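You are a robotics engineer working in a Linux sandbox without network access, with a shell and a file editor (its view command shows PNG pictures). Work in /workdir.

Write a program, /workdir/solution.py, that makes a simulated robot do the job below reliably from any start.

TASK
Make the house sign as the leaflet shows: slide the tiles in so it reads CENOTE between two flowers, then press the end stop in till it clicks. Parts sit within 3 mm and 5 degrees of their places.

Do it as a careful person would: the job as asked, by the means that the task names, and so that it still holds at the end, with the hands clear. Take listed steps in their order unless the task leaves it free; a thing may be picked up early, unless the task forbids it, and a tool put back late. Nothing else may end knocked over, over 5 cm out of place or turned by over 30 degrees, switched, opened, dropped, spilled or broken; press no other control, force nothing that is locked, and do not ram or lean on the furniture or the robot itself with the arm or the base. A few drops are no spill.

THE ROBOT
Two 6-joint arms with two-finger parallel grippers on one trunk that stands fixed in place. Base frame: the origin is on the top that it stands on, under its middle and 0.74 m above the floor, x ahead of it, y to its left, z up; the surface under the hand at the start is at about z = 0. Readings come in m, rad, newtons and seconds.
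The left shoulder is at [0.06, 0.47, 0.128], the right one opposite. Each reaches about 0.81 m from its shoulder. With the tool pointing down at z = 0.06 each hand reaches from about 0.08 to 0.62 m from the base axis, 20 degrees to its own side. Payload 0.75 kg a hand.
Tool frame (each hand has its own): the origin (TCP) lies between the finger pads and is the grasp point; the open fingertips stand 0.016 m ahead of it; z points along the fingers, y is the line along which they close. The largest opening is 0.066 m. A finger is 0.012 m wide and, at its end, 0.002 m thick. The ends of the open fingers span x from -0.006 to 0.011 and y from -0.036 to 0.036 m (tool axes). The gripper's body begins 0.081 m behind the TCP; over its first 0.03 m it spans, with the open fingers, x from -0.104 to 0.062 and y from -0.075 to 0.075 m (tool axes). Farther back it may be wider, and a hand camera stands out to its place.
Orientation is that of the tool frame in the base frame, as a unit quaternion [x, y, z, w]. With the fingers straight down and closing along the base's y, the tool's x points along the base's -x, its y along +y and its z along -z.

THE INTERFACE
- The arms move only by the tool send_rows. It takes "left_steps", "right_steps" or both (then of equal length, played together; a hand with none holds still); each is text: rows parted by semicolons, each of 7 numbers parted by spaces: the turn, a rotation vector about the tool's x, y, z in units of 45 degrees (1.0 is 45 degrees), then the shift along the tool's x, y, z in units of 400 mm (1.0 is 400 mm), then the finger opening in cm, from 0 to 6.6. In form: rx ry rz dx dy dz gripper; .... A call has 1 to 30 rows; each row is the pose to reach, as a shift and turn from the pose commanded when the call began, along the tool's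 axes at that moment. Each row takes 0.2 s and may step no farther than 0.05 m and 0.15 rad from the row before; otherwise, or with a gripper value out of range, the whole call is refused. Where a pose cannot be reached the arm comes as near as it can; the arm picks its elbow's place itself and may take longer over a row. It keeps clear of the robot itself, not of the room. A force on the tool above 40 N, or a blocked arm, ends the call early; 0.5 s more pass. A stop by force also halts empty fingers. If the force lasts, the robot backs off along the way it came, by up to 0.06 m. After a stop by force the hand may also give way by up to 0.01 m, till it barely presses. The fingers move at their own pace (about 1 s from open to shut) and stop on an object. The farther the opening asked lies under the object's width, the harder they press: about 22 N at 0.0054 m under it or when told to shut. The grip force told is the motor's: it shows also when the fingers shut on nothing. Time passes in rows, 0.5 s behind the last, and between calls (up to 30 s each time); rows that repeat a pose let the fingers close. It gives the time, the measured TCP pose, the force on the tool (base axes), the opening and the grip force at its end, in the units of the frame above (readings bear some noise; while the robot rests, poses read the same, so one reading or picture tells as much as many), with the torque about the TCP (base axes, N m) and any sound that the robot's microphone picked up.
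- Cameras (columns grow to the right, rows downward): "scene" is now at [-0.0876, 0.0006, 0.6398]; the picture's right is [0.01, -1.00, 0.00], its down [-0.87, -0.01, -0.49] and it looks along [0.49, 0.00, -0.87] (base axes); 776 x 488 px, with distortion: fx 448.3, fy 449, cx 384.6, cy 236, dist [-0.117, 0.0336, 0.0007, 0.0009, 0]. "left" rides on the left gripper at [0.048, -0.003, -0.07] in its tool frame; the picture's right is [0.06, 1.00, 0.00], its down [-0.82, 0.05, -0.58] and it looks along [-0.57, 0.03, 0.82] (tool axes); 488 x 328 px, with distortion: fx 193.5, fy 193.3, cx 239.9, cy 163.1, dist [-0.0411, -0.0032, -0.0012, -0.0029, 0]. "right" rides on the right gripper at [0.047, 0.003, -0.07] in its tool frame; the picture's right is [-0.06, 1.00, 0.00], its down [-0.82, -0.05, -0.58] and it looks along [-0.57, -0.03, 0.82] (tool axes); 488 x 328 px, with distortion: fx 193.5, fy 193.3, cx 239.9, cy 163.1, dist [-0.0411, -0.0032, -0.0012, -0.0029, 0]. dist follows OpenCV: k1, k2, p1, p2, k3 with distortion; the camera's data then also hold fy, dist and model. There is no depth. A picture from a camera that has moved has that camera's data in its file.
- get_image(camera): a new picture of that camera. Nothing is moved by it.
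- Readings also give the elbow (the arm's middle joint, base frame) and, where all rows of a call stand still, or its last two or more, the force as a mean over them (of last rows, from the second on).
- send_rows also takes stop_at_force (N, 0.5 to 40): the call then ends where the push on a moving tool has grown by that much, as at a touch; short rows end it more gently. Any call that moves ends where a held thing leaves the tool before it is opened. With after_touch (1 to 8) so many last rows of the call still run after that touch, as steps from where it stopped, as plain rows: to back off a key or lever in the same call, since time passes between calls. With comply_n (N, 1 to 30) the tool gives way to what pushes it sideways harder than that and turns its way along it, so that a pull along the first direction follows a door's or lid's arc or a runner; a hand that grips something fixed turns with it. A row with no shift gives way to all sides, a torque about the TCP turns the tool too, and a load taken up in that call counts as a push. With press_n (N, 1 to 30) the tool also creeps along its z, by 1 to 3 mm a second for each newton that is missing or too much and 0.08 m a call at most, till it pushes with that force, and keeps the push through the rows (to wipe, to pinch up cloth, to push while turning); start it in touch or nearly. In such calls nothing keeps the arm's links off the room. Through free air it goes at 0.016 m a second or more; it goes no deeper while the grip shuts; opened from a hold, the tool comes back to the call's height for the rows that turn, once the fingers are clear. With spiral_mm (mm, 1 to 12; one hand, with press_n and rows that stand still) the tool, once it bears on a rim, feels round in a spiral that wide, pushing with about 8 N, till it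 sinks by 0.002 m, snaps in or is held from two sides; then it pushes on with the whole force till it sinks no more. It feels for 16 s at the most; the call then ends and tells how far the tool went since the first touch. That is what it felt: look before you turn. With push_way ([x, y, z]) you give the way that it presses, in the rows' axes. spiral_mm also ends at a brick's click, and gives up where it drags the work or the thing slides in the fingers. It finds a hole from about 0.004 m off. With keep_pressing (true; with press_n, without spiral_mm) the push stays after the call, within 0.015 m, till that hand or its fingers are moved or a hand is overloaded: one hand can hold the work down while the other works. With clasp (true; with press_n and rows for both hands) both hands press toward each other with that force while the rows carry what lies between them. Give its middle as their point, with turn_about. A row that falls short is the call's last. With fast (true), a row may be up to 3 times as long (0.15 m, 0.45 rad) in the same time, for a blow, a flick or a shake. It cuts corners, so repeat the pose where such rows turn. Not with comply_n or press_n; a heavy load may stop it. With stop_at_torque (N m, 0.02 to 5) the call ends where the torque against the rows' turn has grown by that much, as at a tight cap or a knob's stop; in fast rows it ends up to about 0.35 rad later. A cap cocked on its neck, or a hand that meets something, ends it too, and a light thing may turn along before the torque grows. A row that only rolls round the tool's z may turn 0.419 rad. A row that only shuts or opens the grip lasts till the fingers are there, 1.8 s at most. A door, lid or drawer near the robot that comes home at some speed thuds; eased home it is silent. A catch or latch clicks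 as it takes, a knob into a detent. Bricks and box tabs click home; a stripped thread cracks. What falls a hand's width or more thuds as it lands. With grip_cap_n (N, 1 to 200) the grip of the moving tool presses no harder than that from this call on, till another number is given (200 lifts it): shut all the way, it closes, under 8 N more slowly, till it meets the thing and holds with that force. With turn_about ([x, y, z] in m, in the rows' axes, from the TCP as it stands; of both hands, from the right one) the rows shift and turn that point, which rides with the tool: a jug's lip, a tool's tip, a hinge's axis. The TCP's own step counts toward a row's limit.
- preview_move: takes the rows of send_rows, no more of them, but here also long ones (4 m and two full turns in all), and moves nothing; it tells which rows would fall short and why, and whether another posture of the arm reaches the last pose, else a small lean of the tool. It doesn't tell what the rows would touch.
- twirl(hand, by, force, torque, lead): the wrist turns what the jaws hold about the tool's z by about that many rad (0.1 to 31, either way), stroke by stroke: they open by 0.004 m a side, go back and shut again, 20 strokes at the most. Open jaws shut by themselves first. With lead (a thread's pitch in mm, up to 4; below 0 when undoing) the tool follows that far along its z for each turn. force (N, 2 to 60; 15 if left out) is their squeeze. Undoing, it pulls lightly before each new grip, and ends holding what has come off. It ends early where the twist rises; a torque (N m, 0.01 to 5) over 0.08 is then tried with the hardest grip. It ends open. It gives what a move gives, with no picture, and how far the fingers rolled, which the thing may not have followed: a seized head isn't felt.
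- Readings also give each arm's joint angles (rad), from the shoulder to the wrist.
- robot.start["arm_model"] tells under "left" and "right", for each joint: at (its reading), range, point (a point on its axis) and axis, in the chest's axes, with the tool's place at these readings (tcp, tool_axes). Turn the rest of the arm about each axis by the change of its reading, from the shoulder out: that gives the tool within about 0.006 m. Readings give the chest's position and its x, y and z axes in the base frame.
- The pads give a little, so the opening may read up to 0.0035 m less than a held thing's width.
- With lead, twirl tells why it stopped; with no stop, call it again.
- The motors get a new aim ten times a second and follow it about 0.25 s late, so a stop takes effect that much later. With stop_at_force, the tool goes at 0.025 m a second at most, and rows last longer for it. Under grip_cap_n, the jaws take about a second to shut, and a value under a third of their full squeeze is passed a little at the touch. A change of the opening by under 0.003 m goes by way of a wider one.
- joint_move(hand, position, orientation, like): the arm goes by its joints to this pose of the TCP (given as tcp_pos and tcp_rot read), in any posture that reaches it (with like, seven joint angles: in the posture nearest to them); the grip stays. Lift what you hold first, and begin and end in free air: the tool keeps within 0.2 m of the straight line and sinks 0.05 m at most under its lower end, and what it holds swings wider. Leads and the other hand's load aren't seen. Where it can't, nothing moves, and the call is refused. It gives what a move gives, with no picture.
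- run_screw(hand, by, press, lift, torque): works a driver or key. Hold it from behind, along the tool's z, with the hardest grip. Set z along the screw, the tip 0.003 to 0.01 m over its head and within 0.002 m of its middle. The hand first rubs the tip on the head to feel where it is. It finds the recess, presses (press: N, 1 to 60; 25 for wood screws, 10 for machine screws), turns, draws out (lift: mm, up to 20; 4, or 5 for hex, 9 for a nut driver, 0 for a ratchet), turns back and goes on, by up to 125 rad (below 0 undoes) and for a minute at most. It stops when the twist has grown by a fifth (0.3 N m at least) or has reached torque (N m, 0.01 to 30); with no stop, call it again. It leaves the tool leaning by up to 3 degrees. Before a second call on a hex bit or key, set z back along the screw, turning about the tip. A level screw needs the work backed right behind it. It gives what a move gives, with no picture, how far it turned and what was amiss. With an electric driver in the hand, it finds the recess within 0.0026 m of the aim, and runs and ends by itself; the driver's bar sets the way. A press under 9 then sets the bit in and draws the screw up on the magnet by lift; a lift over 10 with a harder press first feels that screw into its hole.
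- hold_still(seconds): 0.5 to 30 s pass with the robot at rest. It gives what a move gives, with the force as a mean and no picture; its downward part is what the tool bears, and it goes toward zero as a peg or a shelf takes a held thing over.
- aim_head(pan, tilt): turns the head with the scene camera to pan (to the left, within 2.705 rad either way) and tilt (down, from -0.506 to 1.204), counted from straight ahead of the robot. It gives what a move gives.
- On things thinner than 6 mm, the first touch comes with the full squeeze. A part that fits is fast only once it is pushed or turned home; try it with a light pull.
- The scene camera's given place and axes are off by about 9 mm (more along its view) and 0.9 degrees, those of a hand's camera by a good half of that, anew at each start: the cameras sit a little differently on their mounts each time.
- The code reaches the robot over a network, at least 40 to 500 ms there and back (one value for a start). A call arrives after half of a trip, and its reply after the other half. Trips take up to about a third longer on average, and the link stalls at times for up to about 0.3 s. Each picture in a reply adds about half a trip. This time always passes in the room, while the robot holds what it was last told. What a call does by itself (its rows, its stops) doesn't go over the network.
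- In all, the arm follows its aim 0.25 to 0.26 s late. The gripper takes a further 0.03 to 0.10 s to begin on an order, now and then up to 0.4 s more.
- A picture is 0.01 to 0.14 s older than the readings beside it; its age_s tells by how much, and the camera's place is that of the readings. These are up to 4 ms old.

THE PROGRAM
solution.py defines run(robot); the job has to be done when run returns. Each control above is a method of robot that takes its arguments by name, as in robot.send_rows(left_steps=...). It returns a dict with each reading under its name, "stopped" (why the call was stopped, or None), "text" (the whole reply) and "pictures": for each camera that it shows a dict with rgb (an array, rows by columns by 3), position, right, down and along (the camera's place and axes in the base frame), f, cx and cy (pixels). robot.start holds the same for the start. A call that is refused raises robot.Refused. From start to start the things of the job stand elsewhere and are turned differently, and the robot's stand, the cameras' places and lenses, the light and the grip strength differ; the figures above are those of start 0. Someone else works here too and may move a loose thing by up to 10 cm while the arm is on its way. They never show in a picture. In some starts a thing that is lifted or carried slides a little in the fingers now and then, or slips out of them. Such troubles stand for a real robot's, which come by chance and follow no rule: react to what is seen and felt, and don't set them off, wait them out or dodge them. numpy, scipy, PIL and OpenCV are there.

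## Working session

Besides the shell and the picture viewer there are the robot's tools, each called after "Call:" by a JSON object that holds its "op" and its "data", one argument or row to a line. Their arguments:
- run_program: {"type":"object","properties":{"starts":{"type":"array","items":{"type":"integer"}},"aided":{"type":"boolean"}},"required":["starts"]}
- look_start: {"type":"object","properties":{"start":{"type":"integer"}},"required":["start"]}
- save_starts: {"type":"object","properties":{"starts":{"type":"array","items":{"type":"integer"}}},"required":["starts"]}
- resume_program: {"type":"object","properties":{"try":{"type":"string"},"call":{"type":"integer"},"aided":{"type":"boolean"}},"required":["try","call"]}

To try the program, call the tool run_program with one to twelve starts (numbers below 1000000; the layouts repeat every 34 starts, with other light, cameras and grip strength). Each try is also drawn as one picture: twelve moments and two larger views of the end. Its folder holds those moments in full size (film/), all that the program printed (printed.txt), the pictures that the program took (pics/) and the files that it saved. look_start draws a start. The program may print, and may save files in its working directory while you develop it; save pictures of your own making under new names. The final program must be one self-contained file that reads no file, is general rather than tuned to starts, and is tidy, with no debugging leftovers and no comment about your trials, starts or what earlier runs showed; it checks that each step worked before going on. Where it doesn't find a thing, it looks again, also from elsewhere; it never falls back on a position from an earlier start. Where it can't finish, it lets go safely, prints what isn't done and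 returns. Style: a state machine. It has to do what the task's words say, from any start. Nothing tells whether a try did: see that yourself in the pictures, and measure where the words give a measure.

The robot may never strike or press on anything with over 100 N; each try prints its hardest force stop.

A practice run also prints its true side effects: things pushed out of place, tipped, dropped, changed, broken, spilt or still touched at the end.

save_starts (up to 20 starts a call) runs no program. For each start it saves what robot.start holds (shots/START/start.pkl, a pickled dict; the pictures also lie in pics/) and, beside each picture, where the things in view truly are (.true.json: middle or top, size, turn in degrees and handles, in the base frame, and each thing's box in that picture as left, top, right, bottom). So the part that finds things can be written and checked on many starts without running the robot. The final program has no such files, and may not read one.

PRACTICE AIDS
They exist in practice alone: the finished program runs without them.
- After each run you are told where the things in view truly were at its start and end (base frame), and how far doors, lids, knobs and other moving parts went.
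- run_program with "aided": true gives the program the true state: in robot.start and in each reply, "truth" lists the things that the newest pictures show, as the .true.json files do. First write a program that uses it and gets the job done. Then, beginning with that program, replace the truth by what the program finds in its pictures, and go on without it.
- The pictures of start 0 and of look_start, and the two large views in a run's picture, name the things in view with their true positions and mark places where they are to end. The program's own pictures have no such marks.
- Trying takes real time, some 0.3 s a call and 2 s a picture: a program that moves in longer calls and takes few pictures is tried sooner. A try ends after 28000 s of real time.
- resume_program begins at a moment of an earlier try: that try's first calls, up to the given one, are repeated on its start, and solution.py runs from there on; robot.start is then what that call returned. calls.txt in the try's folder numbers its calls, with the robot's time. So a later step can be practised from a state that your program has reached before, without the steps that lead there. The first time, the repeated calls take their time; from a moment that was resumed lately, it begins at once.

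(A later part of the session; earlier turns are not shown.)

```bash
cd /workdir && cat src/p25_fingers.py src/p3_tiles.py src/p4_frame.py
```

```text
# ---------------------------------------------------------------- the fingers in a hand's camera

# Corners of one finger's outline in tool axes, y counted from its pad: tip (two), knuckle, root.
TIP_NEAR, TIP_FAR = np.array([8.73, 0.61, 15.25]) * MM, np.array([-0.98, 0.12, 14.15]) * MM
KNUCKLE, ROOT = np.array([18.8, 23.4, -35.9]) * MM, np.array([-26.5, 7.3, -56.0]) * MM
TIP = np.array([3.9, 0, 15.5]) * MM


def finger_outline(opening):
    """Sample points and their ways; the finger lies to the right of each, as seen in the picture."""
    parts = []
    for a, b, first, last, count in ((TIP_NEAR, KNUCKLE, 0.04, 0.7, 22), (TIP_FAR, TIP_NEAR, 0.2, 0.8, 4),
                                     (ROOT, TIP_FAR, 0.05, 0.97, 25)):
        points = a + (b - a) * np.linspace(first, last, count)[:, None] + (0, opening / 2, 0)
        ways = np.tile((b - a) / np.linalg.norm(b - a), (count, 1))
        parts += [(points, ways), (points * (1, -1, 1), ways * (-1, 1, -1))]
    return [np.concatenate(part) for part in zip(*parts)]


def fit_fingers(views, openings):
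    """Where the fingers are against their reading, for views whose poses are in tool axes.

    Gives that pose and the share of the outline that was found on it.
    """
    outlines = [finger_outline(opening) for opening in openings]
    images = [-np.sqrt(view.rgb.max(2)) for view in views]
    steps = np.arange(-16, 16.1, 2) * MM
    shifts = np.stack(np.meshgrid(steps, steps[3:-3], steps), -1).reshape(-1, 1, 3)
    score = 0
    for view, image, (points, ways) in zip(views, images, outlines):
        normals = seek_edges(view, image, points, ways, 1)[0]
        pixels, smooth = view.project(points + shifts), blurred(image, 1.5)
        inner, outer = (cv2.remap(smooth, np.float32(pixels + side * normals), None, cv2.INTER_LINEAR,
                                  borderMode=cv2.BORDER_REPLICATE) for side in (4, -4))
        score = score + np.clip(inner - outer, -1.5, 1.5).mean(1)
    fingers = pose(shifts[np.argmax(score), 0])
    stiffness = np.diag(1 / np.r_[[5 * MM] * 3, [0.3 * DEG] * 3] ** 2)
    for reach in (9, 6, 4, 2, 2):
        rows = []
        for view, image, (points, ways) in zip(views, images, outlines):
            normals, offsets, rises = seek_edges(view, image, apply(fingers, points), ways @ fingers[:3, :3].T, reach)
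            rows.append((edge_slopes(view, fingers, points, normals), offsets, np.clip(rises / 0.35, 0, 1) ** 2))
        slopes, offsets, weights = (np.concatenate(part) for part in zip(*rows))
        fingers = nudged(fingers, robust_step(slopes, offsets, 0.15 * weights, max(0.5, reach / 4), stiffness,
                                              step_between(fingers, np.eye(4)))[0])
    return fingers, np.mean((np.abs(offsets) < 0.8) & (weights > 0.3))


def hide(view, corners, margin):
    """Marks what lies behind a body with these corners as not in plain view."""
    outline = cv2.convexHull(np.round(view.project(corners)).astype(np.int32))
    cv2.fillPoly(view.clear, [outline], 0)
    cv2.polylines(view.clear, [outline], True, 0, 2 * margin + 1)


def hide_fingers(view, tool, opening):
    height, width = view.clear.shape
    corners = np.array([TIP_NEAR + 0.72 * (KNUCKLE - TIP_NEAR), TIP_NEAR, TIP_FAR, ROOT]) + (0, opening / 2, 0)
    for side in (1, -1):
        pixels = view.project(apply(tool, corners * (1, side, 1)))
        border = width / 2 * (1 + 1.2 * side)
        rest = [(pixels[-1, 0], 1.2 * height), (border, 1.2 * height), (border, pixels[0, 1] - 12)]
        outline = np.round(np.vstack([pixels, rest])).astype(np.int32)
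        cv2.fillPoly(view.clear, [outline], 0)
        cv2.polylines(view.clear, [outline], True, 0, 5)


# ---------------------------------------------------------------- tiles
# A tile's pose is that of its painted face: x to the reader's right, y to the letter's top.

TILE_WIDTH, TILE_LENGTH, TILE_THICKNESS = 48 * MM, 95 * MM, 8 * MM
RACK_FACE = 20 * MM
SIGN = "*CENOTE*"
SAME_UPSIDE_DOWN = "*NO"
WHITE, INK_BLUE, WOOD = (235, 235, 230), (35, 60, 150), (85, 68, 55)
GROUND_AND_INK = {"*": ((220, 220, 220), INK_BLUE), "C": ((40, 75, 175), WHITE), "E": ((215, 165, 20), (30, 40, 100)),
                  "N": ((40, 112, 65), WHITE), "O": ((218, 92, 25), WHITE), "T": ((162, 30, 42), WHITE)}
FACE_CELL = 0.25


def oval(first, last):
    angles = np.linspace(first, last, 41) * DEG
    return list(zip(11.9 * np.cos(angles), 22.85 * np.sin(angles)))


STROKES = {"C": [oval(44.3, 315.7)], "O": [oval(0, 360)],
           "E": [[(11.7, 22), (-9.5, 22), (-9.5, -22), (11.7, -22)], [(-9.5, 0), (7.7, 0)]],
           "N": [[(-11.1, -22.9), (-11.1, 22.9), (11.1, -22.9), (11.1, 22.9)]],
           "T": [[(-13.5, 21.8), (13.5, 21.8)], [(0, 21.8), (0, -23)]]}


@functools.cache
def tile_face(kind):
    """How much ink lies on each cell of the face (rows along y)."""
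    x, y = np.meshgrid(np.arange(-24, 24.01, FACE_CELL), np.arange(-47.5, 47.51, FACE_CELL))

    def inside(distance):
        return np.clip(0.5 - distance / FACE_CELL, 0, 1)

    def rosette(x, y, petals, root, widest, tip, half):
        angle, radius = wrapped(np.arctan2(y, x), 2 * np.pi / petals), np.hypot(x, y)
        u, v = radius * np.cos(angle), np.abs(radius * np.sin(angle))
        return inside(np.maximum((v * (widest - root) - half * (u - root)) / np.hypot(half, widest - root),
                                 (v * (tip - widest) + half * (u - tip)) / np.hypot(half, tip - widest)))

    small = (6, 0, 4.2, 4.85, 1.0)
    ink = sum(rosette(x - across, np.abs(y) - 36.1, *small) for across in (-15.36, 0, 15.36))
    if kind == "*":
        ink += rosette(x, y, 10, 4.3, 15.9, 19.9, 3.7) + 0.7 * rosette(x, np.abs(y) - 25.1, *small)
        return (ink + 0.5 * inside(np.hypot(x, y) - 3)).astype(np.float32)
    distance = np.full(x.shape, np.inf)
    for stroke in STROKES[kind]:
        for (a, b), (c, d) in zip(stroke, stroke[1:]):
            along = np.clip(((x - a) * (c - a) + (y - b) * (d - b)) / ((c - a) ** 2 + (d - b) ** 2), 0, 1)
            distance = np.minimum(distance, np.hypot(x - a - along * (c - a), y - b - along * (d - b)))
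    return (ink + inside(distance - 3.15)).astype(np.float32)


def ink_at(kind, x, y, blur):
    cells = np.stack([x / MM + 24, y / MM + 47.5], -1) / FACE_CELL
    return cv2.remap(blurred(tile_face(kind), blur / MM / FACE_CELL), cells.astype(np.float32), None, cv2.INTER_LINEAR)


def fit_tile(view, kind, guess, tilt_spread=10 * DEG, height_spread=20 * MM, blurs=(3, 1.6, 0.7)):
    """Aligns the drawn face with the picture. Gives the pose, the likeness (to 1) and the share in view."""
    pixel = view.pixel_size(guess[:3, 3])
    ground, ink = np.array(GROUND_AND_INK[kind], np.float32)
    channel = (ink - ground) / np.abs(ink - ground).sum() + np.sign((ink - ground).sum()) / 3
    image = blurred(view.rgb @ channel.astype(np.float32), 0.5)
    stiffness = np.array([0, 0, 1 / height_spread, 1 / tilt_spread, 1 / tilt_spread, 0]) ** 2 + 1
    tile, likeness, share = guess, 0.0, 0.0
    for blur in np.array(blurs) * MM:
        cell = max(0.6 * blur, min(0.8 * pixel, 1.2 * MM), 0.6 * MM)
        rim = min(1.2 * MM + pixel, 3 * MM)
        x, y = np.meshgrid(np.arange(rim - TILE_WIDTH / 2, TILE_WIDTH / 2 - rim, cell),
                           np.arange(rim - TILE_LENGTH / 2, TILE_LENGTH / 2 - rim, cell))
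        points = np.stack([x, y, 0 * x], -1)
        drawn = ink_at(kind, x, y, 0.9 * pixel)
        for _ in range(7):
            seen, clear = view.sample(apply(tile, points), image)
            share = clear.mean()
            if share < 0.3:
                return tile, 0.0, share
            seen, wanted = (blurred_within(a, clear, blur / cell) for a in (seen, drawn))
            slope_y, slope_x = (s[clear] for s in np.gradient(wanted, cell))
            seen, wanted, p = seen[clear], wanted[clear], points[clear]
            u, v = p[:, 0] / TILE_WIDTH, p[:, 1] / TILE_LENGTH
            shading = np.c_[np.ones_like(u), u, v, u * v, v * v, wanted, wanted * u, wanted * v]
            light = np.linalg.lstsq(shading, seen, rcond=None)[0]
            rest = seen - shading @ light
            plain = seen - shading[:, :5] @ np.linalg.lstsq(shading[:, :5], seen, rcond=None)[0]
            likeness = np.sqrt(max(0, 1 - rest.var() / (plain.var() + 1e-9))) * (light[5] > 0)
            sight = p - apply(inverse(tile), view.pose[:3, 3])
            slope = np.c_[slope_x, slope_y, -(slope_x * sight[:, 0] + slope_y * sight[:, 1]) / sight[:, 2]]
            slope *= -(light[5] + light[6] * u + light[7] * v)[:, None]
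            design = np.c_[slope, np.cross(p, slope), shading]
            noise = rest.std() + 1e-3
            weight = 1 / (1 + (rest / (2 * noise)) ** 2) / noise ** 2 * cell ** 2 / (12 * (blur ** 2 + pixel ** 2))
            normal, drive = (design.T * weight) @ design + 1e-9 * np.eye(14), (design.T * weight) @ rest
            normal[:6, :6] += np.diag(stiffness)
            drive[:6] += stiffness * step_between(tile, guess)
            step = np.linalg.solve(normal, drive)[:6]
            size = np.linalg.norm(step[:3]) + 0.04 * np.linalg.norm(step[3:])
            tile = nudged(tile, step * min(1, 12 * MM / (size + 1e-9)))
            if size < 0.08 * blur:
                break
    return tile, likeness, share


def tile_corners(margin=0.0, depth=0.0):
    return np.array([(x * (TILE_WIDTH / 2 + margin), y * (TILE_LENGTH / 2 + margin), -depth)
                     for x, y in ((-1, -1), (1, -1), (1, 1), (-1, 1))])


def hide_tile(view, tile):
    hide(view, apply(tile, np.r_[tile_corners(), tile_corners(depth=TILE_THICKNESS)]), 2)


def tile_candidates(view, kinds, area, height, count):
    """Likely poses of each kind of tile, by matching its colours in a top-down map."""
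    cell = 3 * MM
    points, colours, clear = view.top_down(area, height, cell)
    if clear.sum() < 100:
        return {kind: [] for kind in kinds}
    colours = np.where(clear[..., None], colours, np.median(colours[clear], 0)).astype(np.float32)
    squares = (colours ** 2).sum(-1)
    dx, dy = np.meshgrid(*[np.arange(-20, 21) * cell] * 2, indexing="ij")
    best = {kind: np.zeros(clear.shape + (2,)) for kind in kinds}
    padded = cv2.copyMakeBorder(colours, 20, 20, 20, 20, cv2.BORDER_REPLICATE)
    for yaw in np.arange(-180, 0, 10) * DEG:
        x, y = dx * np.cos(yaw) + dy * np.sin(yaw), dy * np.cos(yaw) - dx * np.sin(yaw)
        outside = np.maximum(np.abs(x) - TILE_WIDTH / 2, np.abs(y) - TILE_LENGTH / 2)
        window = (outside < 4 * MM).astype(np.float32)
        face = np.clip(0.5 - outside / cell, 0, 1)[..., None]
        spread = cv2.filter2D(squares, -1, window) - (cv2.filter2D(colours, -1, window) ** 2).sum(-1) / window.sum()
        spread = np.sqrt(np.maximum(spread, 0) + 15 ** 2 * window.sum())
        for kind in kinds:
            ground, ink = np.array(GROUND_AND_INK[kind])
            for way in (1,) if kind in SAME_UPSIDE_DOWN else (1, -1):
                drawn = ground + (ink - ground) * ink_at(kind, way * x, way * y, 2.2 * MM)[..., None]
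                drawn = face * drawn + (1 - face) * WOOD
                drawn = (drawn - drawn[window > 0].mean(0)) * window[..., None]
                drawn = (drawn / np.linalg.norm(drawn)).astype(np.float32)
                score = cv2.matchTemplate(padded, drawn, cv2.TM_CCORR) / spread
                better = score > best[kind][..., 0]
                best[kind][better, 0], best[kind][better, 1] = score[better], yaw + (way < 0) * np.pi
    return {kind: [flat_pose(*points[k], best[kind][k][1]) for k in peaks(best[kind][..., 0], count, 9)
                   if best[kind][k][0] > 0.3] for kind in kinds}


def find_tiles(view, kinds, area, height=18 * MM, count=4):
    """The tiles of those kinds in view, as (kind, pose, likeness), the surest first."""
    fits = []
    for kind, guesses in tile_candidates(view, kinds, area, height, count).items():
        for guess in guesses:
            tries = [guess @ spin(x=lean * DEG) for lean in (0, 14, -14)]
            if kind not in SAME_UPSIDE_DOWN:
                tries += [t @ spin(z=np.pi) for t in tries]
            best = None
            for start in tries:
                fit = fit_tile(view, kind, start, height_spread=5 * MM)
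                if best is None or fit[1] > best[1]:
                    best = fit
                if best[1] > 0.9:
                    break
            if best[1] > 0.72 and best[2] > 0.6 and tilt_of(best[0]) < 45 * DEG and gap(best[0], guess) < 25 * MM:
                fits.append((kind, best[0], best[1]))
    found = []
    for kind, tile, likeness in sorted(fits, key=lambda fit: -fit[2]):
        if all(gap(tile, other) > 25 * MM for _, other, _ in found) and sum(k == kind for k, _, _ in found) < SIGN.count(kind):
            found.append((kind, tile, likeness))
    return found



# ---------------------------------------------------------------- the frame and the leaflet
# The frame's pose is that of the slot's middle in its floor: x toward the mouth, y toward the scrolls.

TABLE = (0.02, 0.68, -0.56, 0.56)
FLOOR, PLATE = 9 * MM, 1.5 * MM
SLOT_X, SLOT_Y = 2.6 * MM, 14.6 * MM
LIP_END, LIP_TOP, RAIL_Y = -9.7 * MM, 11.1 * MM, 52.6 * MM
MOUTH_END, WALL_TOP, WALL_Y = 56.6 * MM, 6 * MM, 53.4 * MM
CLOSED_END = -397.4 * MM
LEAFLET_WIDTH, LEAFLET_HEIGHT, LEAFLET_LEAN = 0.42, 0.265, 20 * DEG


def warmth(rgb):
    """High on wood, low on iron and paper."""
    return np.log((rgb[..., 0] + 8) / (rgb[..., 2] + 8))


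def frame_outline(eye, length=0.16):
    corners = [(-SLOT_X, SLOT_Y, 0), (SLOT_X, SLOT_Y, 0), (SLOT_X, -SLOT_Y, 0), (-SLOT_X, -SLOT_Y, 0)]
    edges = [(a, b, "slot") for a, b in zip(corners, corners[1:] + corners[:1])]
    for side in (1, -1):
        lip, wall = (LIP_TOP, WALL_TOP) if side * eye[1] < RAIL_Y else (-PLATE, -PLATE)
        edges += [(*pair[::side], "rim") for pair in (
            [(-length, side * RAIL_Y, lip), (LIP_END, side * RAIL_Y, lip)],
            [(LIP_END + 6 * MM, side * (RAIL_Y - 0.9 * MM), wall), (MOUTH_END, side * WALL_Y, wall)])]
    end = 0 if eye[0] < MOUTH_END else -PLATE
    edges.append(((MOUTH_END, 0.05, end), (MOUTH_END, -0.05, end), "rim"))
    if length >= -CLOSED_END:
        end = LIP_TOP if eye[0] > CLOSED_END else -PLATE
        edges.append(((CLOSED_END, -0.05, end), (CLOSED_END, 0.05, end), "rim"))
    return edges


def fit_frame(view, guess, spread, reaches, length=0.16):
    images = {"rim": -20 * warmth(view.rgb), "slot": -2.5 * np.sqrt(view.rgb.mean(2))}
    return fit_outline(view, guess, lambda eye: frame_outline(eye, length), images, spread, reaches)


def find_frame(view, height_spread):
    """The frame in a picture of the whole table, or None."""
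    points, colours, clear = view.top_down(TABLE, FLOOR, 4 * MM)
    warm = warmth(colours)
    other = np.clip(np.abs(warm - np.median(warm[clear])) / 0.3, 0, 1) * clear
    half = (MOUTH_END - CLOSED_END) / 2

    def shape(x, y):
        return contrast((abs(x) < half) & (abs(y) < RAIL_Y), (abs(x) < half + 0.015) & (abs(y) < RAIL_Y + 0.015))

    iron = other * (colours.mean(2) < 1.3 * np.median(colours[clear].mean(1)))
    for image in (iron, other):
        middle = best_match(points, image, shape, np.arange(0, 180, 3) * DEG)[1]
        fits = [fit_frame(view, middle @ spin(z=way) @ shift(half - MOUTH_END),
                          (0.02, 0.02, height_spread, DEG / 2, DEG / 2, 3 * DEG), (8, 5, 3, 2), -CLOSED_END)
                for way in (0, np.pi)]
        frame, shares = max(fits, key=lambda fit: fit[1]["rim"][1] + fit[1]["slot"][1])
        if shares["rim"][1] > 0.6:
            return levelled(frame)
    return None


def find_leaflet(view):
    """The middle of the leaflet's front foot, x toward its back, or None."""
    points, colours, clear = view.top_down((0.3, 0.7, *TABLE[2:]), 0, 4 * MM)
    table = np.median(view.top_down(TABLE, 0, 0.01)[1], (0, 1))
    paper = clear & (warmth(colours) < warmth(table) - 0.25) & (colours.mean(2) > 1.1 * table.mean())

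    def shape(x, y):
        return contrast((x > 0) & (x < 0.03) & (abs(y) < LEAFLET_WIDTH / 2),
                        (x > -0.015) & (x < 0.03) & (abs(y) < LEAFLET_WIDTH / 2 + 0.03))

    score, leaflet = best_match(points, paper, shape, np.arange(-30, 31, 1.5) * DEG)
    return leaflet if score > 0.35 else None
```

```bash
cd /workdir && cat src/p5_arm.py src/p6_hand.py
```

```text
# ---------------------------------------------------------------- one arm

DOWN = np.diag([-1.0, 1.0, -1.0])
WIDE_OPEN = 66 * MM


class Trouble(Exception):
    """A step did not work out."""


def about(axis, angle):
    return turn(np.eye(3)[axis] * angle)


def read_pose(reply, side):
    return pose(reply[side + "_tcp_pos"], Rotation.from_quat(reply[side + "_tcp_rot"]).as_matrix())


def downward(position, heading=0.0, pitch=0.0):
    """A tool pose with the fingers down; pitch swings them away from the camera's side."""
    return pose(position, about(2, heading) @ about(1, -pitch) @ DOWN)


def lean_and_heading(tool):
    axis = np.cross(-UP, tool[:3, 2])
    lean = axis * np.arccos(np.clip(-tool[2, 2], -1, 1)) / (np.linalg.norm(axis) + 1e-12)
    return lean, yaw_of(turn(-lean) @ tool[:3, :3] @ DOWN)


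def raised(tool, by):
    return shift(z=by) @ tool


class Linkage:
    """The arm's geometry: waist, shoulder, elbow, forearm roll, wrist pitch and wrist roll."""

    def __init__(self, start, side):
        model = start["arm_model"][side]
        shoulder, elbow, wrist = np.array(model["point"])[[1, 3, 5]]
        self.shoulder = shoulder + start["chest position"]
        self.upper, self.fore = np.linalg.norm(elbow - shoulder), np.linalg.norm(wrist - elbow)
        self.hand = np.linalg.norm(model["tcp"] - wrist)
        moving = [0, 1, 3, 4, 5, 6]
        self.low, self.high = np.array(model["range"])[moving].T
        bent = self.angles(read_pose(start, side))[1] - model["at"][1]
        self.low[1:5] = self.low[1] + bent, 0.2, -1.9, 0.2
        self.high[1:4] = self.high[1] + bent, self.high[2] - bent, 1.9

    def tool(self, q):
        upper, fore = about(2, q[0]) @ about(1, q[1]), about(2, q[0]) @ about(1, q[1] + q[2])
        hand = fore @ about(2, q[3]) @ about(1, q[4]) @ about(2, q[5])
        return pose(self.shoulder + self.upper * upper[:, 2] + self.fore * fore[:, 2] + self.hand * hand[:, 2], hand)

    def angles(self, tool):
        x, y, z = wrist = tool[:3, 3] - self.hand * tool[:3, 2] - self.shoulder
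        bend = np.arccos(np.clip((wrist @ wrist - self.upper ** 2 - self.fore ** 2) / (2 * self.upper * self.fore), -1, 1))
        lean = np.arctan2(np.hypot(x, y), z) - np.arctan2(self.fore * np.sin(bend), self.upper + self.fore * np.cos(bend))
        waist = np.arctan2(y, x)
        rest = (about(2, waist) @ about(1, lean + bend)).T @ tool[:3, :3]
        return np.array([waist, lean, bend, np.arctan2(rest[1, 2], rest[0, 2]), np.arccos(np.clip(rest[2, 2], -1, 1)),
                         np.arctan2(rest[2, 1], -rest[2, 0])])

    def leeway(self, q):
        return min((q - self.low).min(), (self.high - q).min())

    def sag(self, q):
        """How far the arm's weight turns each soft joint past its command."""
        roll, wrist = (100 * (self.tool(q - 0.01 * np.eye(6)[joint]) - self.tool(q))[2, 3] for joint in (3, 4))
        fore = self.fore * np.sin(q[1] + q[2])
        reach = self.upper * np.sin(q[1]) + fore
        return np.array([0, 54.5 * reach + 14 * wrist, 22 * fore + 9 * wrist, 38 * roll, 18 * wrist, 0]) / 1000


class Drive:
    """Moves the tool along true paths, leading each joint by what its friction takes."""

    def __init__(self, robot, side):
        self.robot, self.side = robot, side
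        self.links = Linkage(robot.start, side)
        self.offsets = np.zeros(6)
        self.learned = np.zeros((2, 6))
        self.aim = None
        self.asked_opening = WIDE_OPEN
        self.take(robot.start)

    def take(self, reply):
        self.reply = reply
        self.read = read_pose(reply, self.side)
        self.q = self.links.angles(self.read)
        self.tool = self.links.tool(self.q + self.offsets)
        self.opening = reply[self.side + "_finger_gap"]

    def joints_for(self, tool):
        return self.links.angles(tool) - self.offsets

    def leeway(self, tool):
        q = self.joints_for(tool)
        return min(self.links.leeway(q), self.links.leeway(q + self.offsets))

    def band(self, q):
        """The leads of command over reading between which each joint stays still."""
        sag = self.links.sag(q)
        middle = np.array([0, 2.2, 0, 0, 0.3, 0.4]) / 1000 - sag
        play = np.array([2.7, 5.2, 3.4, 2.2, 3.0, 3.2]) / 1000 + 0.58 * np.abs(sag)
        return np.array([middle - play, middle + play]) + self.learned

    def anchor(self):
        """Commands the present pose outright, so that later rows start from a known command."""
        aim = self.links.tool(self.q + self.band(self.q).mean(0))
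        self.take(self.robot.joint_move(hand=self.side, position=aim[:3, 3].tolist(), like=self.reply[self.side + "_joint angles"],
                                        orientation=Rotation.from_matrix(aim[:3, :3]).as_quat().tolist()))
        self.aim = aim

    def play(self, steps, **options):
        """Sends rows (shift, turn) from the commanded pose, which is unknown until the caller sets it again."""
        text = ";".join(" ".join(f"{v:.6f}" for v in (*step[3:] / (45 * DEG), *step[:3] / 0.4, 100 * self.asked_opening))
                        for step in steps)
        self.aim = None
        self.take(self.robot.send_rows(**{self.side + "_steps": text}, **options))

    def send(self, aims):
        """Plays commanded poses as rows, with more rows where a step is too long."""
        rows, last = [], self.aim
        for aim in aims:
            step = step_between(last, aim)
            count = int(max(np.linalg.norm(step[:3]) / 0.049, np.linalg.norm(step[3:]) / 0.147)) + 1
            rows += [nudged(last, step * k / count) for k in range(1, count)] + [aim]
            last = aim
        while rows:
            steps = [step_between(self.aim, row) for row in rows[:30]]
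            steps = steps[:next((k for k, step in enumerate(steps) if np.linalg.norm(step[3:]) > 2.95), None)]
            self.play(steps)
            if self.reply["stopped"] or "out of reach" in self.reply["text"]:
                raise Trouble(f"the {self.side} arm stopped short ({self.reply['stopped'] or 'out of reach'})")
            self.aim, rows = rows[len(steps) - 1], rows[len(steps):]

    def follow(self, tools, free=True):
        """Runs through true poses, one a row, and ends with no pull on any joint.

        After a move through free air, what each joint missed by corrects its friction band.
        """
        path = np.array([self.q] + [self.joints_for(tool) for tool in tools])
        ways, still = [np.zeros(6)], path[0].copy()
        for q in path[1:]:
            moved = np.abs(q - still) > 0.0008
            ways.append(np.where(moved, np.sign(q - still), ways[-1]))
            still[moved] = q[moved]
        commands = []
        for q, way in zip(path, ways[1:] + ways[-1:]):
            low, high = self.band(q)
            commands.append(q + (low + high + way * (high - low)) / 2)
        self.send([self.links.tool(q) for q in commands + [commands[-1], path[-1] + (low + high) / 2]])
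        if free:
            self.learned += 0.25 * np.clip(path[-1] - self.q, -0.008, 0.008) * (ways[-1] == [[-1], [1]])

    def line(self, start, goal, speed=1.0, ending=0.08):
        """Poses along a straight way, turning the way round that the wrist allows, and slow at both ends."""
        (lean, heading), (end_lean, end_heading) = lean_and_heading(start), lean_and_heading(goal)
        joints = self.joints_for(goal) - self.joints_for(start)
        swing = joints[0] - joints[5] + wrapped(end_heading - heading - joints[0] + joints[5])
        way = goal[:3, 3] - start[:3, 3]
        size = max(np.linalg.norm(way) / 0.04, np.hypot(swing, np.linalg.norm(end_lean - lean)) / 0.125) / speed + 1e-6
        for count in range(1, 400):
            pace = np.minimum(1, np.minimum(0.5 * np.arange(1, count + 1), ending * 2.5 ** np.arange(count)[::-1]))
            if pace.sum() >= size:
                break
        return [pose(start[:3, 3] + f * way, turn(lean + f * (end_lean - lean)) @ about(2, heading + f * swing) @ DOWN)
                for f in np.cumsum(pace) / pace.sum()]

    def route(self, goals, speed=1.0):
        tools = [self.tool]
        for number, goal in enumerate(goals, 1):
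            tools += self.line(tools[-1], goal, speed, 0.08 if number == len(goals) else 0.4)
        return tools[1:]

    def move(self, *goals, speed=1.0, free=True):
        tools = self.route(goals, speed)
        if min(map(self.leeway, tools)) < min(0, self.leeway(self.tool)) - 0.04:
            raise Trouble(f"the {self.side} arm cannot reach that far")
        self.follow(tools, free)

    def settle(self, goal, level=0.6 * MM, height=1.2 * MM, tries=3):
        """Corrects until the fingertips are this near their place."""
        for _ in range(tries):
            miss = apply(goal, TIP) - apply(self.tool, TIP)
            if np.linalg.norm(miss[:2]) < level and abs(miss[2]) < height:
                return
            self.move(goal)

    def grip(self, opening):
        """Takes any push off the tool, then opens or shuts the fingers."""
        rest = self.links.tool(self.q + self.band(self.q).mean(0))
        if np.linalg.norm(step_between(self.aim, rest)[:3]) > 1.5 * MM:
            self.send([rest])
        self.asked_opening = opening
        self.send([self.aim])


# ---------------------------------------------------------------- a hand with its camera, among obstacles

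HAND_POINTS = MM * np.array(
    [(x, side * y, z) for side in (1, -1) for x, y, z in (
        (4, 38, 16), (20, 62, -36), (-28, 50, -56), (35, 76, -81), (-35, 76, -81), (35, 76, -115), (-35, 76, -115),
        (62, 20, -65), (-104, 25, -95), (-104, 25, -145), (45, 35, -200), (-45, 35, -200))])
POLE_RADIUS, FOOT_RADIUS, FOOT_HEIGHT = 0.025, 0.065, 0.16


class Hand(Drive):
    def __init__(self, robot, side):
        super().__init__(robot, side)
        self.mount = None
        self.leaflet = None
        self.home = downward((0.26, 1.06 * self.links.shoulder[1], 0.2))

    def picture(self):
        return View(self.robot.get_image(camera=self.side)["pictures"][self.side])

    def look(self):
        view = self.picture()
        view.pose = self.tool @ self.mount
        hide_fingers(view, self.tool, self.opening)
        return view

    def find_mount(self):
        """Measures where the camera sits against the fingers, from their outline before the bright floor."""
        for heading, pitch in ((0, 40), (25, 50), (0, 25), (45, 35)):
            self.move(downward(self.home[:3, 3] + (0.08, 0, 0.05), heading * DEG * np.sign(self.home[1, 3]), pitch * DEG))
            views, openings = [], []
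            for opening in (WIDE_OPEN, 30 * MM):
                self.grip(opening)
                views.append(self.picture())
                views[-1].pose = inverse(self.read) @ views[-1].pose
                openings.append(self.opening)
            self.asked_opening = WIDE_OPEN
            fingers, share = fit_fingers(views, openings)
            note(self.side, "mount", share, step_between(np.eye(4), fingers) / U6)  # DEV
            if share > 0.75:
                self.mount = inverse(fingers) @ views[0].pose
                return
        raise Trouble(f"the {self.side} camera does not make out its fingers")

    def clearance(self, tool, load=()):
        """How far the hand and its load keep from the leaflet, the camera's pole and the arm's own foot."""
        points = apply(tool, np.vstack([HAND_POINTS, *load]))
        from_foot = np.linalg.norm(points[:, :2] - self.links.shoulder[:2], axis=1) - FOOT_RADIUS
        least = min(np.linalg.norm(points[:, :2], axis=1).min() - POLE_RADIUS,
                    np.maximum(from_foot, points[:, 2] - FOOT_HEIGHT).min())
        if self.leaflet is not None:
            x, y, z = apply(inverse(self.leaflet), points).T
            least = min(least, np.max([z * np.sin(LEAFLET_LEAN) - x * np.cos(LEAFLET_LEAN), abs(y) - LEAFLET_WIDTH / 2,
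                                       z - LEAFLET_HEIGHT], 0).min())
        return least

    def strain(self, *tools):
        """Nothing for poses with room to spare, more as they near a limit, infinite where they cannot be taken."""
        leeway, clearance = min(map(self.leeway, tools)), min(map(self.clearance, tools))
        if leeway < 0.04 or clearance < 3 * MM:
            return np.inf
        return 10 * max(0, 0.3 - leeway) + 200 * max(0, 20 * MM - clearance)

    def at_height(self, tool, height):
        """The pose drawn back along the fingers until their tips are at least this high, and kept within reach."""
        tool = tool @ shift(z=min(0, (height - apply(tool, TIP)[2]) / tool[2, 2]))
        inward = (self.links.shoulder - tool[:3, 3]) * (1, 1, 0)
        for _ in range(12):
            if self.joints_for(tool)[2] > 0.25:
                break
            tool = pose(5 * MM * inward / np.linalg.norm(inward)) @ tool
        return tool

    def travel(self, goal, height, load=()):
        """Goes up, across at that height and down to the goal, by a detour where the way is tight."""
        first, last = self.at_height(self.tool, height), self.at_height(goal, height)
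        wanted = min(15 * MM, self.clearance(first, load) - 2 * MM, self.clearance(last, load) - 2 * MM)

        def aside(tool, by):
            middle = np.array([0.27, 0.6 * self.links.shoulder[1], tool[2, 3]]) - tool[:3, 3]
            middle[1] *= tool[0, 3] < 0.27
            return pose(middle * min(1, by / (np.linalg.norm(middle) + 1e-9))) @ tool

        best = None
        for early, late in sorted(itertools.product((0, 0.04, 0.08, 0.14), repeat=2), key=sum):
            goals = [self.tool]
            for tool in (first, aside(first, early), aside(last, late), last):
                if np.linalg.norm(step_between(goals[-1], tool)) > 3 * MM and np.linalg.norm(step_between(goal, tool)) > 3 * MM:
                    goals.append(tool)
            tools = self.route(goals[1:] + [goal])
            room = min(self.clearance(tool, load) for tool in tools) - (min(map(self.leeway, tools)) < -0.03)
            if best is None or room > best[0]:
                best = room, goals[1:] + [goal]
            if room >= wanted:
                break
        self.move(*best[1])


def calibrate(scene, tiles, looks):
    """Finds the arms' joint offsets, the scene camera's true pose and the tiles' places from all sightings.

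    A look is (hand, joint angles, {tile's number: its pose in the camera's axes}); the scene's has no hand.
    Gives the offsets by hand, the step that corrects the scene camera, and the tiles' poses.
    """
    hands = list(dict.fromkeys(hand for hand, _, _ in looks if hand))
    blocks = ([np.array([1, 2, 2, 2.5, 2.5, 3]) * DEG] * len(hands) + [(0.008, 0.008, 0.014, *[0.9 * DEG] * 3)] * 1
              + [(0.1, 0.1, 0.1, 1, 1, 1)] * len(tiles) + [(*[0.5 * MM] * 3, *[0.2 * DEG] * 3)] * len(looks))
    spread = np.concatenate(blocks)
    near = [any(hand and number in seen for hand, _, seen in looks) for number in range(len(tiles))]

    def unpack(x):
        x = (x * spread).reshape(-1, 6)
        return (dict(zip(hands, x)), x[len(hands)], [nudged(t, step) for t, step in zip(tiles, x[len(hands) + 1:])], x[-len(looks):])

    def corners(tile):
        points = apply(tile, tile_corners())
        return (points[:, :2] / points[:, 2:]).ravel()

    def misses(x, levels):
        offsets, correction, places, wobbles = unpack(x)
        groups = []
        for (hand, q, seen), wobble in zip(looks, wobbles):
            camera = nudged(hand.links.tool(q + offsets[hand]), wobble) @ hand.mount if hand else nudged(scene, correction)
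            groups += [(corners(inverse(camera) @ places[number]) - corners(tile)) / (0.002 if hand else 0.0008)
                       for number, tile in seen.items()]
        for place, level in zip(places, levels):
            lie = np.array([place[2, 3] - (level or 17 * MM), place[0, 2], place[1, 2]])
            groups.append(lie / ((0.5 * MM, 0.4 * DEG, 0.4 * DEG) if level else (5 * MM, 4 * DEG, 4 * DEG)))
        return groups

    x, levels = np.zeros(len(spread)), [None] * len(tiles)
    for tolerance in (100, 20, 6, 3, 2, 2, 2):
        if tolerance <= 3:
            places = unpack(x)[2]
            flat = [seen and tilt_of(place) < 3 * DEG for place, seen in zip(places, near)]
            rack = np.median([place[2, 3] for place, is_flat in zip(places, flat) if is_flat] or [0])
            levels = [is_flat and (RACK_FACE if place[2, 3] > rack - 6 * MM else TILE_THICKNESS) for place, is_flat in zip(places, flat)]
        groups = misses(x, levels)
        weights = np.concatenate([np.full(len(g), 1 / (1 + np.mean(g ** 2) / tolerance ** 2)) for g in groups])
        rest = np.concatenate(groups)
        slopes = np.stack([np.concatenate(misses(x + 1e-5 * step, levels)) - rest for step in np.eye(len(x))], 1) / 1e-5
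        x -= np.linalg.solve((slopes.T * weights) @ slopes + np.eye(len(x)), (slopes.T * weights) @ rest + x)
    note("calibration", np.array([np.sqrt(np.mean(g ** 2)) for g in misses(x, levels)]), levels)  # DEV
    return unpack(x)[:3]
```

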